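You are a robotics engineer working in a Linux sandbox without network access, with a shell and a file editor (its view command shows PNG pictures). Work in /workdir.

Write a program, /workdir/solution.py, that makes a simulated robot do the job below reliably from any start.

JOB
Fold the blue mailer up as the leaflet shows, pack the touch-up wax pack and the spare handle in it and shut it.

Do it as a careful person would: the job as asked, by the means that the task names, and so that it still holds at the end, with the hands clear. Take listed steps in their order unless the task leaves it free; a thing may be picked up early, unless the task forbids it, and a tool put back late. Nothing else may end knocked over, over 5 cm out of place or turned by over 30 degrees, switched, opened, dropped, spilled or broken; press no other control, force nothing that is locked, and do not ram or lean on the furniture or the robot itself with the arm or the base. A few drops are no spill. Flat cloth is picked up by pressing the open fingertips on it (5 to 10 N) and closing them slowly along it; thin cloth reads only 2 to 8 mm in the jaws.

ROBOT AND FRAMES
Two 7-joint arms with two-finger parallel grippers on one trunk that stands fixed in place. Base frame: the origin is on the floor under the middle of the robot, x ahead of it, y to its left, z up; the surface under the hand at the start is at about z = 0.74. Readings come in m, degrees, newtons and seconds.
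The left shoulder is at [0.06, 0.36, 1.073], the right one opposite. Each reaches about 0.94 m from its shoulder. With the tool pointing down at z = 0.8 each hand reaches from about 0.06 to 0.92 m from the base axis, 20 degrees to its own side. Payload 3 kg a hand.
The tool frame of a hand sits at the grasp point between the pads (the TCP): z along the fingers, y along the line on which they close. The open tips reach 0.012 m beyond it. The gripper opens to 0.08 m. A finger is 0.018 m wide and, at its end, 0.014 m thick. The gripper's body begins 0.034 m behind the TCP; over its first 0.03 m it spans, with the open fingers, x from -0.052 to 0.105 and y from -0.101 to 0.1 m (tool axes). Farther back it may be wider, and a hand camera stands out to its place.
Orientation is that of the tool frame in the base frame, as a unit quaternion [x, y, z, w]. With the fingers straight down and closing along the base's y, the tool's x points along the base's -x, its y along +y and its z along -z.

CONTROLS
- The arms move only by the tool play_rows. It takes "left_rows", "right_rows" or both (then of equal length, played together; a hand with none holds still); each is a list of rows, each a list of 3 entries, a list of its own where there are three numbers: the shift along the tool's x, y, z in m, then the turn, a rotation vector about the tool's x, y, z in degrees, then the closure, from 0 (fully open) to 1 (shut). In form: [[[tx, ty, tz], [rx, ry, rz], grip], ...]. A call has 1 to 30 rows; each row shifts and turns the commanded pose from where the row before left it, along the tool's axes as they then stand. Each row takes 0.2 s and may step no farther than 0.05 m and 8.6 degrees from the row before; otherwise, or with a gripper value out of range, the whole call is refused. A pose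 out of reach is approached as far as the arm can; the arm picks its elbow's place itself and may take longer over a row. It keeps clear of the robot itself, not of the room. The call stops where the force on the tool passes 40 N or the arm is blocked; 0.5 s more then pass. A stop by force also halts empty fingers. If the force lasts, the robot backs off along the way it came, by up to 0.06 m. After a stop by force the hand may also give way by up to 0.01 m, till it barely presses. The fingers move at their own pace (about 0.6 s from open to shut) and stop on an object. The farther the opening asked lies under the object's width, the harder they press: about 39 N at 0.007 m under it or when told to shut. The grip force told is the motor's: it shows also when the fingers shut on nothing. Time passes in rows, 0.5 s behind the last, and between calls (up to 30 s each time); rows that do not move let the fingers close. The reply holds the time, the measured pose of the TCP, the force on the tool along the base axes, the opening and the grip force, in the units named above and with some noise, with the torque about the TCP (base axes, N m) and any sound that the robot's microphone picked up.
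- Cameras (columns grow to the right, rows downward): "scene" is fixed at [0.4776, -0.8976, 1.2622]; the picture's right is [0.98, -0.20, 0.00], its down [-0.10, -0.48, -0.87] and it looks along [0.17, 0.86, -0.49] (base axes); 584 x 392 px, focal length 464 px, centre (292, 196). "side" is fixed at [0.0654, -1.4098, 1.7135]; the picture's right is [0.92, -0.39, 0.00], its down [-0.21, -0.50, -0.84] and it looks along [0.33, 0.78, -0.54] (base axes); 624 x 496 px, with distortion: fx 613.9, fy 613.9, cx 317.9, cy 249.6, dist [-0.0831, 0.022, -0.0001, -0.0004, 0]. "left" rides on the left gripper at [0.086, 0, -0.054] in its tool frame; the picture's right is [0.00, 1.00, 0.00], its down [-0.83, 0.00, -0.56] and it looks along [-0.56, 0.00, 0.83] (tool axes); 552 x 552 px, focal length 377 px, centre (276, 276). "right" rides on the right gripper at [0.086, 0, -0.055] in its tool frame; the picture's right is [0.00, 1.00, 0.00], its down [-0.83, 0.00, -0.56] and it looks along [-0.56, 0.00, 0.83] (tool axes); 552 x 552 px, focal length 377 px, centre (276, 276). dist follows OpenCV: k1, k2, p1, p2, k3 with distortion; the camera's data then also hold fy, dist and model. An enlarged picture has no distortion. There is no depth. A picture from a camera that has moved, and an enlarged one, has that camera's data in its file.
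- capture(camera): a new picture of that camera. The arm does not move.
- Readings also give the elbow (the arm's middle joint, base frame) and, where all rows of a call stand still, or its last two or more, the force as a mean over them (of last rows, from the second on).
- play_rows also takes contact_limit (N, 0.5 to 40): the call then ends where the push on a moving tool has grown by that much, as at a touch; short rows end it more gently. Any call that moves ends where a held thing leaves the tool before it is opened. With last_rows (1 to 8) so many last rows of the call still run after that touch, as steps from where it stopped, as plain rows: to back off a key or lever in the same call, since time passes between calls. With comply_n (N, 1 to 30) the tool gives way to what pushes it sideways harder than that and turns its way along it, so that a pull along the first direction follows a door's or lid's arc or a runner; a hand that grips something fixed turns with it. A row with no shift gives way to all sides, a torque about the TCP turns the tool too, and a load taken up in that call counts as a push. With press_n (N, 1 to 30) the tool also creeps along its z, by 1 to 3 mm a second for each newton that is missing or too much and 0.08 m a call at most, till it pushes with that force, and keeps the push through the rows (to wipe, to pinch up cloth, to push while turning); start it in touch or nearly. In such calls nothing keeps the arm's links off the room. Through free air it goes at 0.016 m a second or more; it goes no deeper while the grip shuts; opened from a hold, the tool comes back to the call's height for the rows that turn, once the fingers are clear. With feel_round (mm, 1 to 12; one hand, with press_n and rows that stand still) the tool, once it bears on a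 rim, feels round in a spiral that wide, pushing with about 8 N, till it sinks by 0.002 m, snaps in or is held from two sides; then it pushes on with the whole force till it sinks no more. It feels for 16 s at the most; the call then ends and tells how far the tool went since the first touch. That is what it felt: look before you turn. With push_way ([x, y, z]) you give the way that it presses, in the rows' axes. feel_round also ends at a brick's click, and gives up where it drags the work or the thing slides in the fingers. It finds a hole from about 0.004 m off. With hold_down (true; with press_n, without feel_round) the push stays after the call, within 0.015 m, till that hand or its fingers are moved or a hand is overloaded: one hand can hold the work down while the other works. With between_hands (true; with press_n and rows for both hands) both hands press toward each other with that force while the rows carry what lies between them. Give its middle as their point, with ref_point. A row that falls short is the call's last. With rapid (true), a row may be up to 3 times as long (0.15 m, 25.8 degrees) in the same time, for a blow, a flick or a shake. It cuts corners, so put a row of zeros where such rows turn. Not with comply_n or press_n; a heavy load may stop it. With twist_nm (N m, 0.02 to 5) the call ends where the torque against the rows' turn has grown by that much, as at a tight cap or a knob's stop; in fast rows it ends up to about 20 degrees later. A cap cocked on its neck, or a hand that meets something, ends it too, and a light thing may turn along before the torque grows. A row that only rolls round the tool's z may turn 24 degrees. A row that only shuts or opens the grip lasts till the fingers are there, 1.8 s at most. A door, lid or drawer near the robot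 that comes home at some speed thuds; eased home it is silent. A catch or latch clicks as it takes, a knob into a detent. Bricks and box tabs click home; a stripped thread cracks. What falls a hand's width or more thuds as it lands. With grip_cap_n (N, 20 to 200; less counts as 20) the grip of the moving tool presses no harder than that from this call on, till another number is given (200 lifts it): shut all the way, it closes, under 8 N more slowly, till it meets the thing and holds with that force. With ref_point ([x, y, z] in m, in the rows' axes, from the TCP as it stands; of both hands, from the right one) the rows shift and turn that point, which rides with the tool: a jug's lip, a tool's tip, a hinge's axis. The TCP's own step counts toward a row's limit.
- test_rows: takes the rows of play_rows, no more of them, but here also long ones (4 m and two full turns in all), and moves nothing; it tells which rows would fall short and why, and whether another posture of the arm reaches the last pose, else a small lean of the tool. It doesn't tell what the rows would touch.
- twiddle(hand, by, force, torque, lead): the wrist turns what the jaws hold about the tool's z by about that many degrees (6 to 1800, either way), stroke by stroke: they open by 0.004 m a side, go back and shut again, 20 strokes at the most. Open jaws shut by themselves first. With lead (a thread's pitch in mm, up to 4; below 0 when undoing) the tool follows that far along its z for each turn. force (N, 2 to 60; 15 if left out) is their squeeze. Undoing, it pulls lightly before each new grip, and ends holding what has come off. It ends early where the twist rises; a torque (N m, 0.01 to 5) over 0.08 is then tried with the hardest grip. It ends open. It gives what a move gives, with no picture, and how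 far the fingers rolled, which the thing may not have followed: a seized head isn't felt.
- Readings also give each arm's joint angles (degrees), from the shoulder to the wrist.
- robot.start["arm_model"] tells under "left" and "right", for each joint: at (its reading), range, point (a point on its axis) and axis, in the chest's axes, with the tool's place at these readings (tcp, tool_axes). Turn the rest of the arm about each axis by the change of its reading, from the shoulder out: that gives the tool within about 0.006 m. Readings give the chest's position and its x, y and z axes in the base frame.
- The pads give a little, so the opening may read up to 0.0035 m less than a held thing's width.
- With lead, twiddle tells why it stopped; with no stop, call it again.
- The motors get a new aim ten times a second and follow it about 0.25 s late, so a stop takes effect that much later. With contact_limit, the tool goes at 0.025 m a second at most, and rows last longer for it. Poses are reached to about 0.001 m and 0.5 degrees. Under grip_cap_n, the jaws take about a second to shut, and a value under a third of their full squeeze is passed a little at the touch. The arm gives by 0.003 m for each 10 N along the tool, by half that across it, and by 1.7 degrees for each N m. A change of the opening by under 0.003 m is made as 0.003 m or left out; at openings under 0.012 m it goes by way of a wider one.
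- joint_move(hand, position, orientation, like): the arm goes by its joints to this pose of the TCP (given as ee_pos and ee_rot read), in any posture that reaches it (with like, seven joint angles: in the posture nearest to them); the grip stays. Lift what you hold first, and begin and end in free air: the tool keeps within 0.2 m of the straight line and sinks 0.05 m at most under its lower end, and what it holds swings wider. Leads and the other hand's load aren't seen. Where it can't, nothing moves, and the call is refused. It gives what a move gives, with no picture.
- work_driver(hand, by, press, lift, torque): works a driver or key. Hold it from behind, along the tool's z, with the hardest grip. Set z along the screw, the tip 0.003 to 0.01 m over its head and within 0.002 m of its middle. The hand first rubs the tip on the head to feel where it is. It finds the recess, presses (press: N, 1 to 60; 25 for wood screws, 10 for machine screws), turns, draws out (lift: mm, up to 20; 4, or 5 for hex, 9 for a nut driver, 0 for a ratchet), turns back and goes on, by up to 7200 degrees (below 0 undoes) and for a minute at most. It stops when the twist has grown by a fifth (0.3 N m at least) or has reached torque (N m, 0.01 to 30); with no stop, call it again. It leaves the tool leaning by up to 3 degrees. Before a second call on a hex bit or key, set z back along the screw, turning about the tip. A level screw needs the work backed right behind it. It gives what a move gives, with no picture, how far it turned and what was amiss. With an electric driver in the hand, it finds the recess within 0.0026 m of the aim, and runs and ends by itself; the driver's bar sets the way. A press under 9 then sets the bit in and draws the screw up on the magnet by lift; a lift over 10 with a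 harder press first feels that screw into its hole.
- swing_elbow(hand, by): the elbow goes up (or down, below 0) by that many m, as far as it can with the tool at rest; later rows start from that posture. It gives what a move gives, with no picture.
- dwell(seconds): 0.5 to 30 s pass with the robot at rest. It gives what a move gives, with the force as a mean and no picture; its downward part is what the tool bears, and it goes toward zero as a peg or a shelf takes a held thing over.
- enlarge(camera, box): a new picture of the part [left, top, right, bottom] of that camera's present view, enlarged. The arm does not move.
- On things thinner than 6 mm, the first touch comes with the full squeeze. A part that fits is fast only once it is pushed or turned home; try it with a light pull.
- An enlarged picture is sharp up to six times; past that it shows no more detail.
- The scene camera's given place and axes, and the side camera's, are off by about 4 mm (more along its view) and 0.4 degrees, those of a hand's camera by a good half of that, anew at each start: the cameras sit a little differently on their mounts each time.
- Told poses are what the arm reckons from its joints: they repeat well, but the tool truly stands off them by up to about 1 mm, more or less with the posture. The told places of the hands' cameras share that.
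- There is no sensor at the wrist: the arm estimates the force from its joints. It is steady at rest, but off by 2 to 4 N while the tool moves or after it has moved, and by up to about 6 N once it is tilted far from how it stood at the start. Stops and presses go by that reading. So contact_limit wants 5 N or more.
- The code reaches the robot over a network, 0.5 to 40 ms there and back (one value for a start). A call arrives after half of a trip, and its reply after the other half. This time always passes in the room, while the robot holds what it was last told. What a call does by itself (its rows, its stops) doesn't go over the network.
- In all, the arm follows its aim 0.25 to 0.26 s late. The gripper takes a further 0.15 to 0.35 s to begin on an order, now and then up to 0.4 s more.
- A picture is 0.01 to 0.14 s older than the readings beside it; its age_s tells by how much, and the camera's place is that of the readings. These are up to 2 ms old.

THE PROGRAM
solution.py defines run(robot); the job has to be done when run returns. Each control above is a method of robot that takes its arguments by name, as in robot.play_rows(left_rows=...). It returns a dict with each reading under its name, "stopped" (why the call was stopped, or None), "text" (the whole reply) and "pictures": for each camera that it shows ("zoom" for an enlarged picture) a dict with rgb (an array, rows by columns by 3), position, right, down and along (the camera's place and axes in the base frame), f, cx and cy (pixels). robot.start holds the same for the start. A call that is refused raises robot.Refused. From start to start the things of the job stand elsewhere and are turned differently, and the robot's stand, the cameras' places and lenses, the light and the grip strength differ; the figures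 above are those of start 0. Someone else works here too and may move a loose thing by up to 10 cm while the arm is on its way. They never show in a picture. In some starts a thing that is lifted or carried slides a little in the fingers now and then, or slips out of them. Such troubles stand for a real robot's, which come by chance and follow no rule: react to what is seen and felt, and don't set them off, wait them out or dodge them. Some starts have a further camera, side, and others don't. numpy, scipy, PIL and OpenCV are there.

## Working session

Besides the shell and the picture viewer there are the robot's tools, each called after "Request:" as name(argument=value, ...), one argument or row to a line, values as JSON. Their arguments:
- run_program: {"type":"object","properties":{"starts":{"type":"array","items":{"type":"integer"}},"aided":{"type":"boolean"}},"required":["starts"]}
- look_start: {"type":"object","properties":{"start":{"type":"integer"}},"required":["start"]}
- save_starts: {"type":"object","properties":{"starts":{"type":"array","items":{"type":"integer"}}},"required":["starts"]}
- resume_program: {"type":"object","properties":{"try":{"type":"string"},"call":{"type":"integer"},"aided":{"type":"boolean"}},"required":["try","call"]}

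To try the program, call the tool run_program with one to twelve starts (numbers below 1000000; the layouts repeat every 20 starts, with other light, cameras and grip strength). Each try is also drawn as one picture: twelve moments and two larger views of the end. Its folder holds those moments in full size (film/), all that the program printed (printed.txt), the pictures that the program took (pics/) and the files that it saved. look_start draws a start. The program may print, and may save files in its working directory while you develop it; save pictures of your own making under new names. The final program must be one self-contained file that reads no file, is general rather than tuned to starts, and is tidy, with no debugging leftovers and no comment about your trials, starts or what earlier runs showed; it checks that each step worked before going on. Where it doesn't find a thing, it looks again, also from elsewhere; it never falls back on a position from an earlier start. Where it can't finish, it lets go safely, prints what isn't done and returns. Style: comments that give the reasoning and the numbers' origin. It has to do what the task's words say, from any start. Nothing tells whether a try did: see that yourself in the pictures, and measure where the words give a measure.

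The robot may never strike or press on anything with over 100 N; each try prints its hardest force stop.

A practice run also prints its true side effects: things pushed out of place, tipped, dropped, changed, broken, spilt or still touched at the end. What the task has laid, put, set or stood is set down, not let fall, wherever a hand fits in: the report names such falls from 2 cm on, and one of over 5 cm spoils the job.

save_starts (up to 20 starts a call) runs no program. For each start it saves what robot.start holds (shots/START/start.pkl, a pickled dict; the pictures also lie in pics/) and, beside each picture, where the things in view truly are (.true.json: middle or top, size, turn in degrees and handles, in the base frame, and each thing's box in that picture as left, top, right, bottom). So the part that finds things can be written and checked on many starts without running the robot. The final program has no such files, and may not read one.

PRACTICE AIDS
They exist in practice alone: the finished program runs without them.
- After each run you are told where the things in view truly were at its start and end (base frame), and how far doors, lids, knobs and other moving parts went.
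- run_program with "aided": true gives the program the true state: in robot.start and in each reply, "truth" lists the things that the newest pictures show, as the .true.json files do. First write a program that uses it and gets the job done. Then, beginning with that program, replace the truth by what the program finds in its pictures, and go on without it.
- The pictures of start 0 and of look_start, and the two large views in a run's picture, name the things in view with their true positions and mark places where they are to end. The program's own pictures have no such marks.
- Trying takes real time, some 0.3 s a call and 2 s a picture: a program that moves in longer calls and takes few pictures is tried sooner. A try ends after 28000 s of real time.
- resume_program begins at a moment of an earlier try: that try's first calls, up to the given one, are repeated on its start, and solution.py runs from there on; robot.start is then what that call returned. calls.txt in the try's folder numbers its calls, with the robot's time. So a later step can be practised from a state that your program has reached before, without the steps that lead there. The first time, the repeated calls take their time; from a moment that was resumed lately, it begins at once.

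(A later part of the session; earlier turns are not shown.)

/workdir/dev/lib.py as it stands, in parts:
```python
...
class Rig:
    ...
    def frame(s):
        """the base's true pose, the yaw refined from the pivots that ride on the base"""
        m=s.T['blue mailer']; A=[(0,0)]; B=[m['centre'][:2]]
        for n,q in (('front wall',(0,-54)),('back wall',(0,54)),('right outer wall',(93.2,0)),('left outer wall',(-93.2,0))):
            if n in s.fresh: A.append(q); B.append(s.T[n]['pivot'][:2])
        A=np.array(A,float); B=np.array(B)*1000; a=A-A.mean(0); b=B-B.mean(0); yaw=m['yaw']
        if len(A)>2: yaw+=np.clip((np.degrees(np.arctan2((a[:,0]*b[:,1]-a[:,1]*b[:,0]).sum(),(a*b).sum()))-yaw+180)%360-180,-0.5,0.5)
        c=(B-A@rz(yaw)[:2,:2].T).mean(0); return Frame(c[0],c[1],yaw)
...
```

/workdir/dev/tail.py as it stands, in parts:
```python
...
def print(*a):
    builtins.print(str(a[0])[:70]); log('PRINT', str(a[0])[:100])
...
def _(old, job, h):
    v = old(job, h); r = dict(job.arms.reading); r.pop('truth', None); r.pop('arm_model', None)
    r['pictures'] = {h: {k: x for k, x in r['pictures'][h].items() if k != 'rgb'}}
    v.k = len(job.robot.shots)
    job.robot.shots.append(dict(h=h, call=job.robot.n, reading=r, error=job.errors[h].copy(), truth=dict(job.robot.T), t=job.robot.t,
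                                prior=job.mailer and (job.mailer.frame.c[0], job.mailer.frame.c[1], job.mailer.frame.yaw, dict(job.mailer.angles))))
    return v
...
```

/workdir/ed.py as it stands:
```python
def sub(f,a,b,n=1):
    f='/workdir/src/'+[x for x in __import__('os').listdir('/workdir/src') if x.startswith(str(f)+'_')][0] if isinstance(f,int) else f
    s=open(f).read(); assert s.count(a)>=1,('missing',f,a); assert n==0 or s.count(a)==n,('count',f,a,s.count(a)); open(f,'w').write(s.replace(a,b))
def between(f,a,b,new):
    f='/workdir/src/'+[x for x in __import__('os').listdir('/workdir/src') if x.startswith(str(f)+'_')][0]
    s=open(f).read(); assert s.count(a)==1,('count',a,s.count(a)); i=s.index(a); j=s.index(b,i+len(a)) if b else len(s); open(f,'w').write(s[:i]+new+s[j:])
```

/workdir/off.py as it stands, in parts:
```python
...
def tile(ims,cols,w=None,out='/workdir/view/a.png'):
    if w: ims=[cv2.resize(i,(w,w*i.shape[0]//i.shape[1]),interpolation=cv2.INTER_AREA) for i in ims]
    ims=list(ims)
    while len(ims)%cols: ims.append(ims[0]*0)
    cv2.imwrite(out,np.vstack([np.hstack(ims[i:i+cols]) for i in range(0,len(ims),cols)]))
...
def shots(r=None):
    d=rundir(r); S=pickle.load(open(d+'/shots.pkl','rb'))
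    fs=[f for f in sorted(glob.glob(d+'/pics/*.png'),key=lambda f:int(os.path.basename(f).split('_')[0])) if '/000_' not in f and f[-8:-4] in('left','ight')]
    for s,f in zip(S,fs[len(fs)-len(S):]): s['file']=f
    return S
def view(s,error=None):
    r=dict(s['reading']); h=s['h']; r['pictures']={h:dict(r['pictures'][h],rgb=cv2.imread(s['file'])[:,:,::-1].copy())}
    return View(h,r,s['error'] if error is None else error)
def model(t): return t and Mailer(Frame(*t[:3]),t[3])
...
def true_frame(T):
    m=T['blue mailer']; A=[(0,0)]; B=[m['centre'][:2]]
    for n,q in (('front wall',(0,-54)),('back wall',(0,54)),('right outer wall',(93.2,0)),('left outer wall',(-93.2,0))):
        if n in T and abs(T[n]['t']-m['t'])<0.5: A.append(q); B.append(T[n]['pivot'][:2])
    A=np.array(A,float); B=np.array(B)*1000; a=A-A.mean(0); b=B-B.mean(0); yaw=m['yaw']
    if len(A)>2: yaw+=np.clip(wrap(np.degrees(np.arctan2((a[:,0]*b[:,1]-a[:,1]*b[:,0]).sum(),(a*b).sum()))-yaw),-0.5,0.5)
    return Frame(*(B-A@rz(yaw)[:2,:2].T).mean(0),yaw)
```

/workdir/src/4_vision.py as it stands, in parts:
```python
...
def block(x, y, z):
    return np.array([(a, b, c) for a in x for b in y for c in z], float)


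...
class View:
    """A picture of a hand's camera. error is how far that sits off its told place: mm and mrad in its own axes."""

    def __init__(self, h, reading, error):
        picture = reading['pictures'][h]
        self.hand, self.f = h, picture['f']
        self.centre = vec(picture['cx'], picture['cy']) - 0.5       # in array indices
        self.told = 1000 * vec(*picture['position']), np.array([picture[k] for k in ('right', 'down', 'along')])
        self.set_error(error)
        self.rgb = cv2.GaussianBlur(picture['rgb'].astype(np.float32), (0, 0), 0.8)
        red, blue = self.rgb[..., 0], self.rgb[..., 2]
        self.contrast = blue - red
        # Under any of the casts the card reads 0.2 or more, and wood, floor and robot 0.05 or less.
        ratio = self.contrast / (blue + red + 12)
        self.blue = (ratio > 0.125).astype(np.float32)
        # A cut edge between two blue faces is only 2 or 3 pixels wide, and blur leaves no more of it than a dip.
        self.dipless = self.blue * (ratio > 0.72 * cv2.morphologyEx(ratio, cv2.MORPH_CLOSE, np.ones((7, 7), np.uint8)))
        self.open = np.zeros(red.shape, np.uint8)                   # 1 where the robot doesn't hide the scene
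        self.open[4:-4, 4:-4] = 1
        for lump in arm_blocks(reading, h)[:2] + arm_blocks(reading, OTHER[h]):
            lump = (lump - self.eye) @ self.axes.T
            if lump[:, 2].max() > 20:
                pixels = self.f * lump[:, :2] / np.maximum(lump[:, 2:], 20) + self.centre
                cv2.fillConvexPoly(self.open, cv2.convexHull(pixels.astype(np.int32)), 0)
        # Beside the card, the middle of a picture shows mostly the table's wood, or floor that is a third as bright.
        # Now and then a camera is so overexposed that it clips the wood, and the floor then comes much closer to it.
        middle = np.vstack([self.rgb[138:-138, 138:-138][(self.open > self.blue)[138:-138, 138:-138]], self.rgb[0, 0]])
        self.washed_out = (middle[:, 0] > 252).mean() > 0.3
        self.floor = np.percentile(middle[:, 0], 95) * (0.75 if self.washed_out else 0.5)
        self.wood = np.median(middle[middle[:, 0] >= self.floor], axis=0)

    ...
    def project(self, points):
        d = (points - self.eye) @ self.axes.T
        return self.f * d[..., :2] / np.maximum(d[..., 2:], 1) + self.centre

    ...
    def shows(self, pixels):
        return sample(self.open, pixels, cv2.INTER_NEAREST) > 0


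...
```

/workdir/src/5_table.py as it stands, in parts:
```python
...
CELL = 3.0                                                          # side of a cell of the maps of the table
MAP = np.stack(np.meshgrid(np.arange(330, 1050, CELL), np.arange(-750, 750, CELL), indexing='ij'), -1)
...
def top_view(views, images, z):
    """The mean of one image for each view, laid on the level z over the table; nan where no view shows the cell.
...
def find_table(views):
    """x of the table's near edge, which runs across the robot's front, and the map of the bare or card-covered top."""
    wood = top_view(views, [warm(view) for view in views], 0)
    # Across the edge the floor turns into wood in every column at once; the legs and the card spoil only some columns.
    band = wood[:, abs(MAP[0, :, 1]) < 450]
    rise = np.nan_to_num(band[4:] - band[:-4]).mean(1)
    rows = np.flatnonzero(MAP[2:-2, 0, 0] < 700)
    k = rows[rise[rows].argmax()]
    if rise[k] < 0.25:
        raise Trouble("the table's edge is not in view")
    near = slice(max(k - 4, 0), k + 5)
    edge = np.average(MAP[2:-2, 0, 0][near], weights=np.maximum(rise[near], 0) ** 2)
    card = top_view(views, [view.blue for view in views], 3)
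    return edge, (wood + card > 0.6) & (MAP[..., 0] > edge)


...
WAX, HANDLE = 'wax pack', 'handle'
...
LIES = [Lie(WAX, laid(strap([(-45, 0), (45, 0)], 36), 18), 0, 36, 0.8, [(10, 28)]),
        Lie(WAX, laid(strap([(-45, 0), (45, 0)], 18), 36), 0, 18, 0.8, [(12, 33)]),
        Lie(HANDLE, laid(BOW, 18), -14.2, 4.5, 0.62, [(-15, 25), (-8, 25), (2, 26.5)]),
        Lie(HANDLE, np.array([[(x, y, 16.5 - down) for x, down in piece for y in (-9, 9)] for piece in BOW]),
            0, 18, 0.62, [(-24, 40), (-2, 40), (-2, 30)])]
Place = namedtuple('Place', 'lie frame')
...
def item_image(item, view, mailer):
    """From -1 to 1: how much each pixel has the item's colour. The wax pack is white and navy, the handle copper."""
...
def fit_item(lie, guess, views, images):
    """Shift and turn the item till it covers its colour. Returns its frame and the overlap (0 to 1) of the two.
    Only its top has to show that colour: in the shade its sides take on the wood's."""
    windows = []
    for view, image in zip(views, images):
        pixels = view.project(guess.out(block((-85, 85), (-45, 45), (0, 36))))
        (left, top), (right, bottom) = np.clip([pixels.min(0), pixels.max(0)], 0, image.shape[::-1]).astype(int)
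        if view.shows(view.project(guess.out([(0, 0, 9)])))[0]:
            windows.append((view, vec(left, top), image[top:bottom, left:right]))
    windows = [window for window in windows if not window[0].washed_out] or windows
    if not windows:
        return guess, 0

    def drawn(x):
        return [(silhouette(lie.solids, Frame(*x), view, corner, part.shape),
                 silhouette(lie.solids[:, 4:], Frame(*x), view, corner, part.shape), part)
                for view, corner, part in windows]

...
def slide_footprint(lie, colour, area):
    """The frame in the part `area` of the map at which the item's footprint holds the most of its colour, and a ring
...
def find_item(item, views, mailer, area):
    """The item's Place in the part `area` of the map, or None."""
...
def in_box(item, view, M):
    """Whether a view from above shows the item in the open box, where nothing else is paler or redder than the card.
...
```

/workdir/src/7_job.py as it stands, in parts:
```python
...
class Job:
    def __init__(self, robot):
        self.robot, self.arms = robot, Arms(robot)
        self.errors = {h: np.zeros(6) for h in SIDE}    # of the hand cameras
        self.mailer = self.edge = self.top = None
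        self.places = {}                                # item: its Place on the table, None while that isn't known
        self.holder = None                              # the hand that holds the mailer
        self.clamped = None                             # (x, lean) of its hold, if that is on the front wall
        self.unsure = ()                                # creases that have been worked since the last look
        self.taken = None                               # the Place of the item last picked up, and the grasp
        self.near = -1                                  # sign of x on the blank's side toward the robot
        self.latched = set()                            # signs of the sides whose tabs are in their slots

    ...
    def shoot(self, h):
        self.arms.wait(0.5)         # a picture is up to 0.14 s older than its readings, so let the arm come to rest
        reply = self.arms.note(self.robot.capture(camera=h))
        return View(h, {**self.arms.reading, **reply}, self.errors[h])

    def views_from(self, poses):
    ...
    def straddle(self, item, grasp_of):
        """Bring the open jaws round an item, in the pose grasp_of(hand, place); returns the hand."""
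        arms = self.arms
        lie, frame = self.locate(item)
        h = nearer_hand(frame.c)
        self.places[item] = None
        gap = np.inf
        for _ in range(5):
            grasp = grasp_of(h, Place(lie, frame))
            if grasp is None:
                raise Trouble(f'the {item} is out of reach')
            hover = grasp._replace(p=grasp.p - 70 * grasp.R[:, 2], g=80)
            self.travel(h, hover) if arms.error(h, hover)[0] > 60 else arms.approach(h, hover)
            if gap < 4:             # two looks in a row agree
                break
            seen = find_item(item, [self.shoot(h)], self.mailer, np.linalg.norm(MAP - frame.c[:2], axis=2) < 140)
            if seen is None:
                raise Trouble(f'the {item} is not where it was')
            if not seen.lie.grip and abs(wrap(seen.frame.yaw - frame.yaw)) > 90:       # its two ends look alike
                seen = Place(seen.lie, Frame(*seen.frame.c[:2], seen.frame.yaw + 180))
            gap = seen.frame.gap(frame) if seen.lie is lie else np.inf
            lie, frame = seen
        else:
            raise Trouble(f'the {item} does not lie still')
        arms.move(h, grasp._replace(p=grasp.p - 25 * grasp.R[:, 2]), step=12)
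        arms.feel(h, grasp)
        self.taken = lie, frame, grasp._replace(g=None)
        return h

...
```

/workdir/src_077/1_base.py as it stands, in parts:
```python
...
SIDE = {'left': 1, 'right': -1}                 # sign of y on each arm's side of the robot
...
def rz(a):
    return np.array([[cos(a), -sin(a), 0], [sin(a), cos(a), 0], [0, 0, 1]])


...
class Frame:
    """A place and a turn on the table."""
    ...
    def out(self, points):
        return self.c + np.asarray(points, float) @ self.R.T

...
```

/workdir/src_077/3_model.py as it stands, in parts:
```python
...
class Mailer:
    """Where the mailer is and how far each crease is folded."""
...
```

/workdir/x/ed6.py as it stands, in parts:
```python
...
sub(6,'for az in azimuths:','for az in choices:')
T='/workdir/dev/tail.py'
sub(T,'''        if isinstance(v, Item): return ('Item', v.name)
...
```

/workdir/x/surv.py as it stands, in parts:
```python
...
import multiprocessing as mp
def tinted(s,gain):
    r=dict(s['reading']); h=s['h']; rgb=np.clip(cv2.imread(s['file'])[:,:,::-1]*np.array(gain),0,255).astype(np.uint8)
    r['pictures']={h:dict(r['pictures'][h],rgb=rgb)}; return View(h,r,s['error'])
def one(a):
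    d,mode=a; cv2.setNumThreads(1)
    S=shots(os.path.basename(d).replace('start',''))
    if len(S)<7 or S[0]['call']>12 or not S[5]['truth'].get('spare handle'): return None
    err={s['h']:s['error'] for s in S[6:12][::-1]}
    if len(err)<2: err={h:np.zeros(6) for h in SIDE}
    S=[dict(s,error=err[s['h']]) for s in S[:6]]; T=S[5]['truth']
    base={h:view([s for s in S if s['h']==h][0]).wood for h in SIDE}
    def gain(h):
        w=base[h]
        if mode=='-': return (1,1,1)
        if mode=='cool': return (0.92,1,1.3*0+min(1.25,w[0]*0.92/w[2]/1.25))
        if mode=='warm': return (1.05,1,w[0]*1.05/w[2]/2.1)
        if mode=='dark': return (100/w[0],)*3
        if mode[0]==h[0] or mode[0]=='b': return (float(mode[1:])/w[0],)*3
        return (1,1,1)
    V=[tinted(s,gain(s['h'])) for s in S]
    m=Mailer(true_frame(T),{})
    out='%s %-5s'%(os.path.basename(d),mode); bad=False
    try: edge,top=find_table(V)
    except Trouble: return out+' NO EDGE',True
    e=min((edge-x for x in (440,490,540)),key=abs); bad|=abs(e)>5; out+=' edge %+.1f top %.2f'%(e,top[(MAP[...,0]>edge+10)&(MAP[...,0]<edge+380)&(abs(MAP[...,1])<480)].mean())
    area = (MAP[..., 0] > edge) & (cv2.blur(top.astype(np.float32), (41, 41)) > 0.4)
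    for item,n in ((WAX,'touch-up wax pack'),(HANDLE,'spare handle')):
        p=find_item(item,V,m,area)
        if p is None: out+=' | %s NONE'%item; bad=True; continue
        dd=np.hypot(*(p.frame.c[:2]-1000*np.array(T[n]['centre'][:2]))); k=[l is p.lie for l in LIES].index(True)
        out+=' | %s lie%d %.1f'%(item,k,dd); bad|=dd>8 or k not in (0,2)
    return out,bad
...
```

View /workdir/view/a.png

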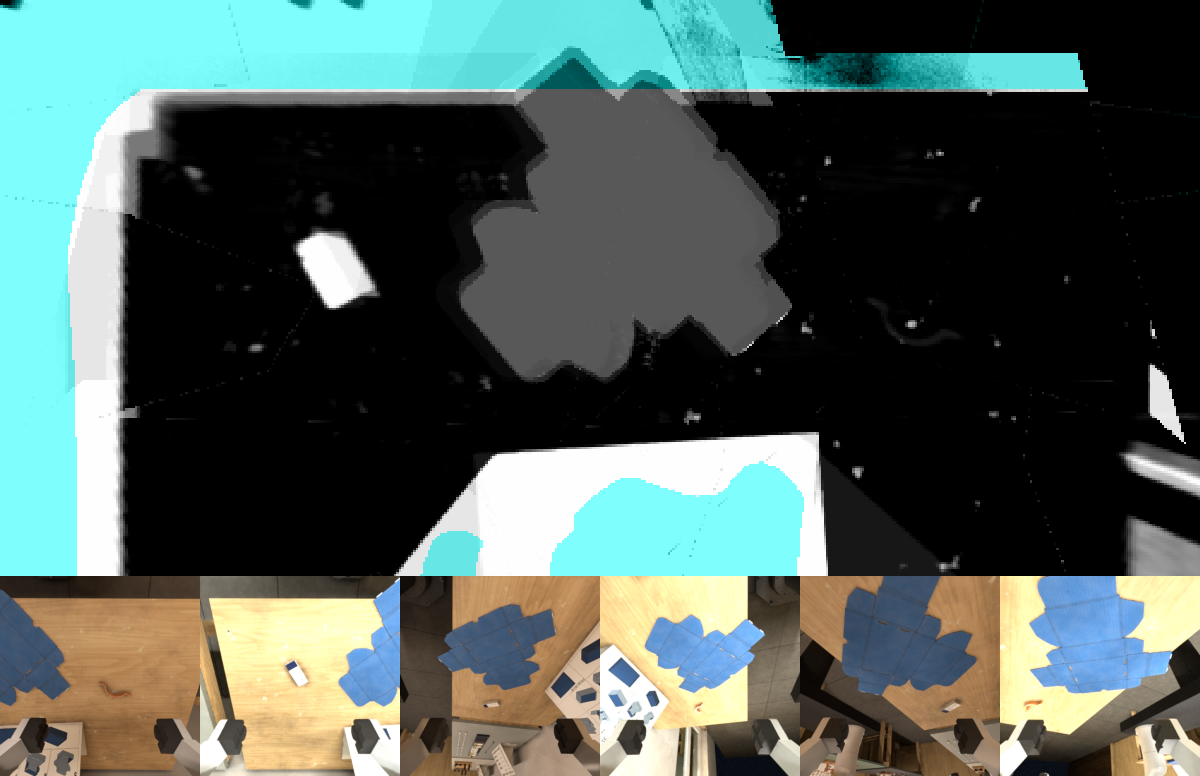

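```bash
cd /workdir && cat > x/ed1.py <<'E'
from ed import *
sub(5,"if view.shows(view.project(guess.out([(0, 0, 9)])))[0]:","if view.shows(view.project(guess.out(block((-45, 0, 45), (-25, 25), (9,))))).all():")
sub(7,"""            seen = find_item(item, [self.shoot(h)], self.mailer, np.linalg.norm(MAP - frame.c[:2], axis=2) < 140)
""","""            view = self.shoot(h)
            if view.washed_out and item == HANDLE:      # from here only its bright top shows, and that is clipped
                break
            seen = find_item(item, [view], self.mailer, np.linalg.norm(MAP - frame.c[:2], axis=2) < 140)
""")
E
./r x/ed1.py; export OMP_NUM_THREADS=1 OPENBLAS_NUM_THREADS=1; ./r x/surv.py -,l290,r290,cool,warm,dark 1;  ./r x/hov.py - 1 | awk '{print $2,$(NF-3),$(NF-2),$(NF-1),$NF}' | sort | awk '{printf "%s; ",$0}'
```

```text
077_start35 l290  edge -1.3 top 0.98 | wax pack lie0 1.6 | handle lie2 8.7
064_start21 l290  edge -1.9 top 0.96 | wax pack lie0 1.2 | handle lie2 8.1
061_start26 l290  edge -1.3 top 0.97 | wax pack lie0 2.2 | handle lie2 11.1
067_start41 l290  edge +1.0 top 0.97 | wax pack lie0 3.4 | handle lie2 8.1
073_start39 l290  edge -2.0 top 0.96 | wax pack lie0 1.8 | handle lie2 8.1
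053_start8 r290  edge -1.2 top 0.98 | wax pack lie0 2.6 | handle NONE
059_start23 r290  edge +1.3 top 0.96 | wax pack lie0 11.7 | handle lie2 3.4
069_start48 r290  edge -2.8 top 0.97 | wax pack lie0 4.0 | handle NONE
074_start28 r290  edge -2.6 top 0.97 | wax pack lie0 3.2 | handle lie3 517.7
079_start208 r290  edge -0.1 top 0.99 | wax pack NONE | handle lie2 9.2
079_start117 cool  edge -1.1 top 0.98 | wax pack lie0 0.8 | handle NONE
079_start208 cool  NO EDGE
079_start208 warm  edge -0.3 top 0.97 | wax pack lie1 287.1 | handle lie2 5.6
079_start208 dark  NO EDGE
270 cases 14 bad
handle lie2 +0.0 -0.5 +0; handle lie2 +0.0 -0.5 +0; handle lie2 +0.0 -2.9 -1; handle lie2 +0.1 +0.1 +0; handle lie2 +0.1 +1.2 -0; handle lie2 +0.1 -0.3 -1; handle lie2 +0.1 -1.2 +1; handle lie2 +0.2 -0.2 +0; handle lie2 +0.2 -0.2 -1; handle lie2 +0.4 -0.5 -1; handle lie2 +0.4 -1.1 +0; handle lie2 +0.6 +0.7 +0; handle lie2 +0.6 +0.7 -1; handle lie2 +1.4 -0.1 +0; handle lie2 +2.1 +2.3 +1; handle lie2 -0.1 +0.0 -1; handle lie2 -0.1 +1.4 +1; handle lie2 -0.2 +0.9 -0; handle lie2 -0.2 -1.0 +0; handle lie2 -0.4 +0.2 -0; handle lie2 -0.4 +0.6 -0; handle lie2 -0.4 -0.5 +0; handle lie2 -0.4 -1.0 +0; handle lie2 -0.4 -2.0 -0; handle lie2 -0.5 +0.3 +0; handle lie2 -0.5 -0.8 -1; handle lie2 -0.6 +0.6 -0; handle lie2 -0.6 -0.1 -1; handle lie2 -0.9 -0.6 -0; handle lie2 -0.9 -1.0 +0; handle lie2 -1.0 -0.6 -0; handle lie2 -1.0 -1.1 -0; handle lie2 -1.1 +0.9 -0; handle lie2 -1.2 +1.4 +0; handle lie2 -1.3 -1.2 -0; handle lie2 -3.0 -2.4 -0; wax lie0 +0.0 +0.3 +0; wax lie0 +0.1 -0.9 -0; wax lie0 +0.3 +0.1 +1; wax lie0 +0.3 -0.3 +0; wax lie0 +0.3 -0.5 +0; wax lie0 +0.4 +0.2 +0; wax lie0 +0.4 -0.7 +0; wax lie0 +0.4 -1.1 -0; wax lie0 +0.6 +0.7 -0; wax lie0 +0.7 +0.3 -0; wax lie0 +0.7 +1.1 +1; wax lie0 +0.8 +0.4 -0; wax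 lie0 +0.8 -0.5 -0; wax lie0 +0.9 -0.2 +0; wax lie0 +1.0 +0.3 +0; wax lie0 +1.0 +0.7 +0; wax lie0 +1.0 -0.3 +0; wax lie0 +1.0 -0.8 -0; wax lie0 +1.1 +0.6 +0; wax lie0 +1.2 -0.8 +0; wax lie0 +1.7 -0.8 +0; wax lie0 -0.0 -1.5 +1; wax lie0 -0.1 +0.3 +0; wax lie0 -0.1 +0.5 +0; wax lie0 -0.2 +0.2 -0; wax lie0 -0.2 +0.8 +1; wax lie0 -0.3 +0.3 +1; wax lie0 -0.4 +0.1 +1; wax lie0 -0.4 -0.1 +0; wax lie0 -0.5 -0.5 +0; wax lie0 -0.6 +0.6 +0; wax lie0 -0.7 +0.1 -0; wax lie0 -0.8 -0.4 +1; wax lie0 -0.9 +0.7 +0; wax lie0 -1.1 +0.2 +0; wax lie0 -1.1 +0.7 +0; 
```

```bash
cd /workdir && cat > x/a.py <<'E'
from off import *
sys.path.insert(0,'x'); from surv import tinted
A=[];B=[]
for r,ks in (('53_8',(0,2)),('69_48',(0,2)),('74_28',(0,2))):
    S=shots(r); T=S[5]['truth']; c=1000*np.array(T['spare handle']['centre']); err={s['h']:s['error'] for s in S[6:12][::-1]}
    m=Mailer(true_frame(T),{})
    V=[view(s,err.get(s['h'])) for s in S[:6]]; I=[item_image(HANDLE,v,m) for v in V]
    for k,(v,im) in enumerate(zip(V,I)):
        f,o=fit_item(LIES[2],Frame(*c[:2],T['spare handle']['yaw']),[v],[im]); print(r,k,v.wood,f,'%.2f'%o,c)
        if k in ks:
            x,y=v.project(c).astype(int)
            cr=lambda a: cv2.resize(cv2.getRectSubPix(a.astype(np.float32),(130,130),(float(x),float(y))),(260,260),interpolation=cv2.INTER_NEAREST)
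            A.append(cr(v.rgb[:,:,::-1]).astype(np.uint8)); B.append(np.dstack([cr(im*127+127)]*3).astype(np.uint8))
tile(A+B,6)
E
./r x/a.py
```

```text
53_8 0 [169.9 143.8 105.4] (835.7 312.5 -75.2) 0.95 [838. 312. 749.]
53_8 1 [146.2 123.6  92.5] (838.0 312.0 -75.0) 0.00 [838. 312. 749.]
53_8 2 [149.7 128.   94.9] (838.0 312.0 -75.0) 0.00 [838. 312. 749.]
53_8 3 [157.9 132.   98.9] (834.3 306.3 -75.6) 0.90 [838. 312. 749.]
53_8 4 [175.3 152.1 115.1] (838.0 312.0 -75.0) 0.00 [838. 312. 749.]
53_8 5 [166.7 141.9 108.1] (835.5 312.3 -74.8) 0.90 [838. 312. 749.]
69_48 0 [210.8 183.5 133.6] (835.6 312.4 -75.1) 0.88 [838. 312. 749.]
69_48 1 [221.9 191.4 142.2] (838.0 312.0 -75.0) 0.00 [838. 312. 749.]
69_48 2 [206.5 180.4 132.1] (838.0 312.0 -75.0) 0.00 [838. 312. 749.]
69_48 3 [232.4 200.  147.5] (830.5 307.4 -71.0) 0.86 [838. 312. 749.]
69_48 4 [194.2 180.3 143.3] (838.0 312.0 -75.0) 0.00 [838. 312. 749.]
69_48 5 [223.1 195.  147.1] (838.0 312.0 -75.0) 0.00 [838. 312. 749.]
74_28 0 [176.2 144.8 100.6] (837.9 311.9 -75.5) 0.94 [838. 312. 749.]
74_28 1 [169.1 125.9  84.8] (838.0 312.0 -75.0) 0.00 [838. 312. 749.]
74_28 2 [168.2 140.5  99.6] (838.0 312.0 -75.0) 0.00 [838. 312. 749.]
74_28 3 [191.6 143.   96.1] (834.5 306.3 -75.1) 0.89 [838. 312. 749.]
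74_28 4 [177.8 150.7 111. ] (838.0 312.0 -75.0) 0.00 [838. 312. 749.]
74_28 5 [199.3 153.4 104.9] (837.7 312.3 -75.0) 0.87 [838. 312. 749.]
```

View /workdir/view/a.png

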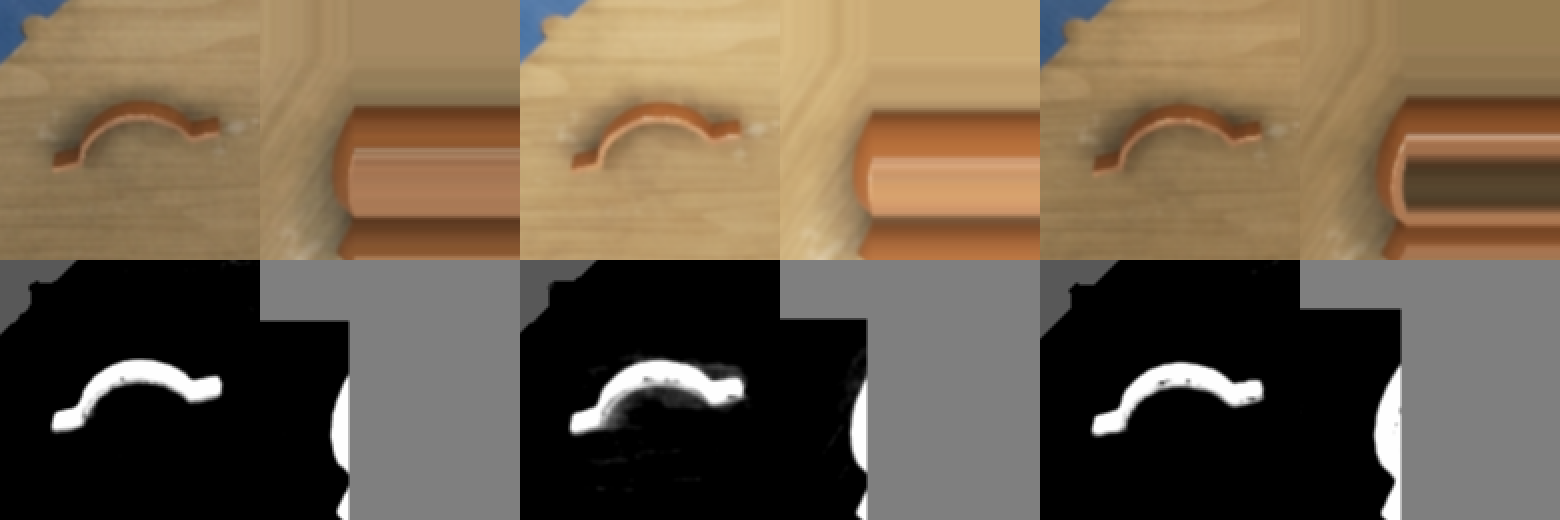

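```bash
cd /workdir && cat > x/ed1.py <<'E'
from ed import *
between(5,"def slide_footprint(lie, colour, area):","def in_box(",'''def slide_footprint(lie, colour, area):
    """The frames in the part `area` of the map at which the item's footprint holds the most of its colour, and a ring
    around that the least: the best three that lie 100 apart, as there are other things of these colours in the room."""
    yaws, scores = range(0, 360 if lie.grip else 180, 10), []
    for yaw in yaws:
        foot = np.zeros((61, 61), np.uint8)
        for corners in lie.solids @ rz(yaw)[1::-1].T / CELL + 30:
            cv2.fillConvexPoly(foot, cv2.convexHull(np.round(corners * 8).astype(np.int32)), 1, shift=3)
        ring = cv2.dilate(foot, np.ones((11, 11), np.uint8)) - cv2.dilate(foot, np.ones((5, 5), np.uint8))
        scores.append(cv2.filter2D(colour, -1, foot / foot.sum() - ring / ring.sum()))
    scores = np.array(scores) * area
    for _ in range(3):
        k, row, column = np.unravel_index(scores.argmax(), scores.shape)
        if scores[k, row, column] > 0.15:
            yield Frame(*MAP[row, column], yaws[k])
        scores *= np.linalg.norm(MAP - MAP[row, column], axis=2) > 100


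def find_item(item, views, mailer, area):
    """The item's Place in the part `area` of the map, or None."""
    images = [item_image(item, view, mailer) for view in views]
    best, margin = None, 0
    for lie in (lie for lie in LIES if lie.item == item):
        colour = np.nan_to_num(top_view(views, images, 0.6 * lie.solids[:, 4:, 2].mean()), nan=-0.5)
        for guess in slide_footprint(lie, colour, area):
            frame, overlap = fit_item(lie, guess, views, images)
            if overlap - lie.overlap > margin:
                best, margin = Place(lie, frame), overlap - lie.overlap
    return best


''')
E
./r x/ed1.py; export OMP_NUM_THREADS=1 OPENBLAS_NUM_THREADS=1; time ./r x/surv.py -,l290,r290,cool,warm 1; sed -i 's/^    windows = \[window for window in windows if not window\[0\].washed_out\] or windows/#&/' src/5_table.py;  ./r x/surv.py l290,r290,l350,r350 1
```

```text
077_start35 l290  edge -1.3 top 0.98 | wax pack lie0 1.6 | handle lie2 8.7
064_start21 l290  edge -1.9 top 0.96 | wax pack lie0 1.2 | handle lie2 8.1
061_start26 l290  edge -1.3 top 0.97 | wax pack lie0 2.2 | handle lie2 11.1
067_start41 l290  edge +1.0 top 0.97 | wax pack lie0 3.4 | handle lie2 8.1
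073_start39 l290  edge -2.0 top 0.96 | wax pack lie0 1.8 | handle lie2 8.1
053_start8 r290  edge -1.2 top 0.98 | wax pack lie0 2.6 | handle NONE
059_start23 r290  edge +1.3 top 0.96 | wax pack lie0 11.7 | handle lie2 3.4
069_start48 r290  edge -2.8 top 0.97 | wax pack lie0 4.0 | handle lie2 907.2
074_start28 r290  edge -2.6 top 0.97 | wax pack lie0 3.2 | handle lie3 517.7
079_start208 r290  edge -0.1 top 0.99 | wax pack lie0 2.5 | handle lie2 9.2
079_start117 cool  edge -1.1 top 0.98 | wax pack lie0 0.8 | handle NONE
079_start208 cool  NO EDGE
225 cases 12 bad
064_start30 l290  edge -1.0 top 0.97 | wax pack lie0 1.5 | handle NONE
064_start33 l290  edge -0.5 top 0.98 | wax pack lie0 2.2 | handle NONE
069_start53 l290  edge -1.8 top 0.97 | wax pack lie0 1.4 | handle NONE
053_start8 r290  edge -1.2 top 0.98 | wax pack lie0 1.4 | handle NONE
067_start43 r290  edge +0.1 top 0.97 | wax pack lie0 1.9 | handle lie2 731.5
069_start48 r290  edge -2.8 top 0.97 | wax pack lie0 1.4 | handle lie2 907.2
074_start28 r290  edge -2.6 top 0.97 | wax pack lie0 0.5 | handle lie3 517.7
053_start2 l350  edge +0.2 top 0.97 | wax pack lie0 0.5 | handle lie2 909.5
059_start23 l350  edge +2.1 top 0.97 | wax pack lie0 2.5 | handle NONE
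059_start31 l350  edge +0.0 top 0.97 | wax pack lie0 2.6 | handle lie2 925.7
072_start34 l350  edge -1.2 top 0.97 | wax pack lie0 1.3 | handle lie2 883.9
077_start35 l350  edge -1.4 top 0.98 | wax pack lie0 1.9 | handle NONE
061_start24 l350  edge -0.3 top 0.97 | wax pack lie0 1.6 | handle lie2 849.3
061_start26 l350  edge -1.4 top 0.97 | wax pack lie0 2.3 | handle lie2 1034.1
064_start30 l350  edge -1.1 top 0.97 | wax pack lie0 1.6 | handle NONE
064_start33 l350  edge -0.6 top 0.98 | wax pack lie0 2.2 | handle NONE
067_start43 l350  edge -2.6 top 0.97 | wax pack NONE | handle lie2 3.2
069_start50 l350  edge -2.0 top 0.97 | wax pack NONE | handle NONE
069_start51 l350  edge -2.4 top 0.97 | wax pack lie0 1.5 | handle lie2 938.7
069_start52 l350  edge -1.0 top 0.97 | wax pack NONE | handle lie2 5.8
069_start53 l350  edge -1.8 top 0.97 | wax pack lie0 1.8 | handle NONE
075_start54 l350  edge -0.7 top 0.97 | wax pack lie0 0.9 | handle NONE
069_start55 l350  edge +0.1 top 0.98 | wax pack lie0 2.6 | handle lie2 1032.0
069_start59 l350  edge -2.7 top 0.97 | wax pack lie0 1.8 | handle lie2 8.5
053_start3 r350  edge -0.4 top 0.97 | wax pack NONE | handle lie2 1.2
067_start42 r350  edge -2.3 top 0.97 | wax pack lie1 1061.4 | handle lie2 1.2
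079_start208 r350  edge -1.0 top 0.99 | wax pack NONE | handle lie2 6.9
180 cases 27 bad
real	2m41.868s
user	5m12.363s
sys	0m7.030s
```

```bash
cd /workdir && sed -i 's/^#    windows = \[window/    windows = [window/' src/5_table.py && cat > x/a.py <<'E'
from off import *
sys.path.insert(0,'x'); from surv import tinted
out=[]
for r,hh,g in (('69_48','right',290),('74_28','right',290),('69_51','left',350)):
    S=shots(r); T=S[5]['truth']; err={s['h']:s['error'] for s in S[6:12][::-1]}
    S=[dict(s,error=err[s['h']]) for s in S[:6]]
    k=g/view(S[hh=='right']).wood[0]
    V=[tinted(s,(k,k,k) if s['h']==hh else (1,1,1)) for s in S]; m=Mailer(true_frame(T),{})
    edge,top=find_table(V); area = (MAP[..., 0] > edge) & (cv2.blur(top.astype(np.float32), (41, 41)) > 0.4)
    images=[item_image(HANDLE,v,m) for v in V]
    print(T['spare handle']['centre'],[bool(v.washed_out) for v in V])
    for lie in LIES[2:][::-1]:
        colour = np.nan_to_num(top_view(V, images, 0.6 * lie.solids[:, 4:, 2].mean()), nan=-0.5)
        for g in slide_footprint(lie, colour, area): print(g,fit_item(lie,g,V,images))
    im=np.dstack([colour*127+127]*2+[colour*127+127*area]).clip(0,255)
    out.append(cv2.resize(im.astype(np.uint8),(1000,480),interpolation=cv2.INTER_NEAREST))
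cv2.imwrite('view/a.png',np.vstack(out))
E
./r x/a.py
```

```text
[0.838, 0.312, 0.749] [False, True, False, True, False, False]
(849.0 -588.0 0.0) ((865.8 -604.7 -0.8), np.float64(0.2558139534883721))
(717.0 -588.0 0.0) ((736.2 -607.3 -5.0), np.float64(0.23964497041420119))
(951.0 -588.0 0.0) ((925.7 -607.6 2.6), np.float64(0.27129337539432175))
(834.0 309.0 -70.0) ((834.7 307.1 -74.5), np.float64(0.5722054380664653))
(855.0 -597.0 -180.0) ((851.7 -595.1 179.9), np.float64(0.6688963210702341))
(576.0 696.0 60.0) ((563.1 702.8 67.9), np.float64(0.0))
[0.838, 0.312, 0.749] [False, True, False, True, False, False]
(924.0 747.0 90.0) ((952.5 816.9 78.5), np.float64(0.6455696202531646))
(1047.0 687.0 0.0) ((1040.6 750.3 40.4), np.float64(0.4744897959183674))
(792.0 729.0 20.0) ((775.0 734.6 24.0), np.float64(0.2541176470588235))
(837.0 312.0 -80.0) ((836.4 306.8 -75.4), np.float64(0.5748427672955975))
(927.0 747.0 90.0) ((933.1 756.0 73.1), np.float64(0.48770491803278687))
(1023.0 696.0 -180.0) ((1007.2 712.1 -143.7), np.float64(0.44559585492227977))
[0.656, 0.279, 0.749] [True, False, True, False, True, False]
(873.0 -636.0 0.0) ((883.8 -657.6 -1.2), np.float64(0.24397590361445784))
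(984.0 -636.0 0.0) ((998.1 -655.1 0.7), np.float64(0.25675675675675674))
(633.0 306.0 140.0) ((650.0 272.2 118.1), np.float64(0.617879746835443))
(654.0 276.0 120.0) ((655.2 278.5 118.6), np.float64(0.8729857819905213))
(864.0 -651.0 150.0) ((839.3 -641.7 -176.9), np.float64(0.6884615384615385))
(1020.0 -651.0 -150.0) ((1014.6 -637.2 -164.1), np.float64(0.5966386554621849))
```

View /workdir/view/a.png

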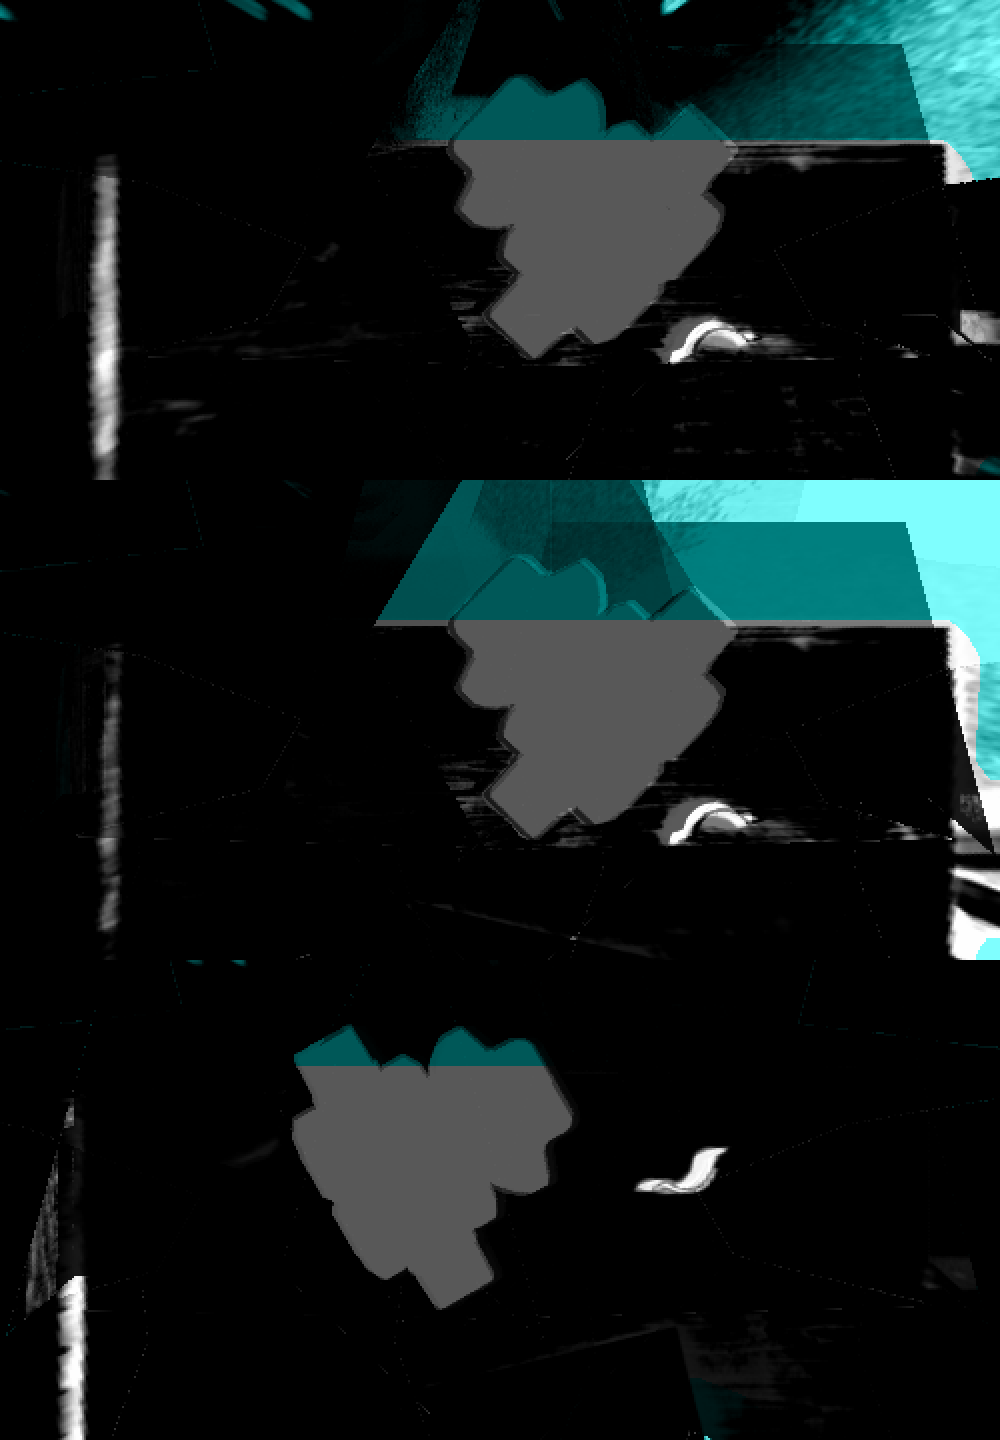

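```bash
cd /workdir && cat > x/ed1.py <<'E'
from ed import *
sub(4,'''    """A picture of a hand's camera. error is how far that sits off its told place: mm and mrad in its own axes."""

    def __init__(self, h, reading, error):
''','''    """A picture of a hand's camera. error is how far that sits off its told place: mm and mrad in its own axes.
    washed_out tells whether it is so overexposed that it clips the table's wood; if None, this picture decides."""

    def __init__(self, h, reading, error, washed_out):
''')
between(4,"        # Beside the card, the middle of a picture","        self.wood = ",'''        # Beside the card, the middle of a picture shows mostly wood, or floor that is a third as bright unless clipped.
        middle = np.vstack([self.rgb[138:-138, 138:-138][(self.open > self.blue)[138:-138, 138:-138]], self.rgb[0, 0]])
        self.washed_out = (middle[:, 0] > 252).mean() > 0.2 if washed_out is None else washed_out
        self.floor = np.percentile(middle[:, 0], 95) * (0.75 if self.washed_out else 0.5)
''')
sub(5,"""    return edge, (wood + card > 0.6) & (MAP[..., 0] > edge)
""","""    top = (wood + card > 0.6) & (MAP[..., 0] > edge)
    # Other tables stand beside it, across a gap: keep the longest run of columns that are top for most of their length.
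    full = top[abs(MAP[:, 0, 0] - edge - 190) < 190].mean(0) > 0.6
    runs = np.cumsum(~full)
    return edge, top & (runs == np.bincount(runs).argmax())
""")
sub(7,"""        self.mailer = self.edge""","""        self.washed_out = dict.fromkeys(SIDE)           # judged by their first pictures, which show mostly table
        self.mailer = self.edge""")
sub(7,"""        return View(h, {**self.arms.reading, **reply}, self.errors[h])
""","""        view = View(h, {**self.arms.reading, **reply}, self.errors[h], self.washed_out[h])
        self.washed_out[h] = view.washed_out
        return view
""")
sub(7,"(41, 41)) > 0.4)","(41, 41)) > 0.45)")
sub('/workdir/off.py',"return View(h,r,s['error'] if error is None else error)","return View(h,r,s['error'] if error is None else error,s.get('wo',False if s['call']>12 else None))")
sub('/workdir/dev/tail.py',"dict(h=h, call=","dict(h=h, wo=v.washed_out, call=")
sub('/workdir/x/surv.py',"def tinted(s,gain):","def tinted(s,gain,wo=None):")
sub('/workdir/x/surv.py',"View(h,r,s['error'])","View(h,r,s['error'],wo)")
sub('/workdir/x/surv.py',"    V=[tinted(s,gain(s['h'])) for s in S]\n","    V=[tinted(s,gain(s['h'])) for s in S[:2]]; V+=[tinted(s,gain(s['h']),V[s['h']=='right'].washed_out) for s in S[2:]]\n")
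sub('/workdir/x/surv.py',"> 0.4)","> 0.45)")
sub('/workdir/x/surv.py',"dd>8","dd>10")
sub('/workdir/x/surv.py',"e=min((edge","out+=' y%d..%d'%tuple(MAP[0,top.any(0),1][[0,-1]]); e=min((edge")
E
./r x/ed1.py; export OMP_NUM_THREADS=1 OPENBLAS_NUM_THREADS=1; ./r x/surv.py - 1 v | awk '{printf "%s %s; ",$1,$3}' | sed 's/[0-9]*_start//g'; echo; ./r x/surv.py l245,r245,l290,r290,l350,r350,cool,warm,dark 1
```

```text
2 y-600..699; 3 y-750..498; 8 y-597..699; 20 y-750..546; 22 y-603..702; 23 y-750..498; 31 y-651..648; 34 y-723..600; 35 y-651..648; 21 y-603..705; 24 y-732..597; 25 y-750..498; 26 y-603..705; 29 y-750..501; 30 y-750..546; 32 y-750..549; 33 y-750..549; 36 y-750..549; 37 y-732..600; 38 y-750..498; 40 y-750..549; 41 y-600..699; 42 y-600..699; 43 y-750..495; 44 y-738..600; 45 y-750..501; 46 y-603..699; 47 y-735..597; 48 y-600..699; 49 y-750..498; 50 y-750..549; 51 y-651..648; 52 y-750..549; 53 y-750..549; 54 y-708..597; 55 y-648..651; 56 y-750..549; 57 y-738..600; 58 y-750..498; 59 y-711..594; 28 y-600..705; 39 y-708..597; 117 y-732..600; 208 y-597..705; 209 y-750..498; 45 0; 
061_start26 l245  y-603..705 edge -1.2 top 0.97 | wax pack lie0 2.2 | handle lie2 11.1
079_start208 l245  NO EDGE
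059_start23 r245  y-750..501 edge +1.3 top 0.96 | wax pack lie0 11.7 | handle lie2 2.9
061_start26 l290  y-603..705 edge -1.3 top 0.97 | wax pack lie0 2.2 | handle lie2 11.1
059_start23 r290  y-750..501 edge +1.3 top 0.96 | wax pack lie0 11.7 | handle lie2 3.4
059_start23 r350  y-750..501 edge +1.2 top 0.96 | wax pack lie0 11.7 | handle lie2 3.4
067_start41 r350  y-639..693 edge -0.1 top 0.97 | wax pack lie1 1097.2 | handle lie2 1.4
079_start208 r350  y-597..702 edge -1.0 top 0.99 | wax pack NONE | handle lie2 6.9
079_start117 cool  y-732..600 edge -1.1 top 0.98 | wax pack lie0 0.8 | handle NONE
079_start208 cool  NO EDGE
079_start208 dark  NO EDGE
405 cases 11 bad
```

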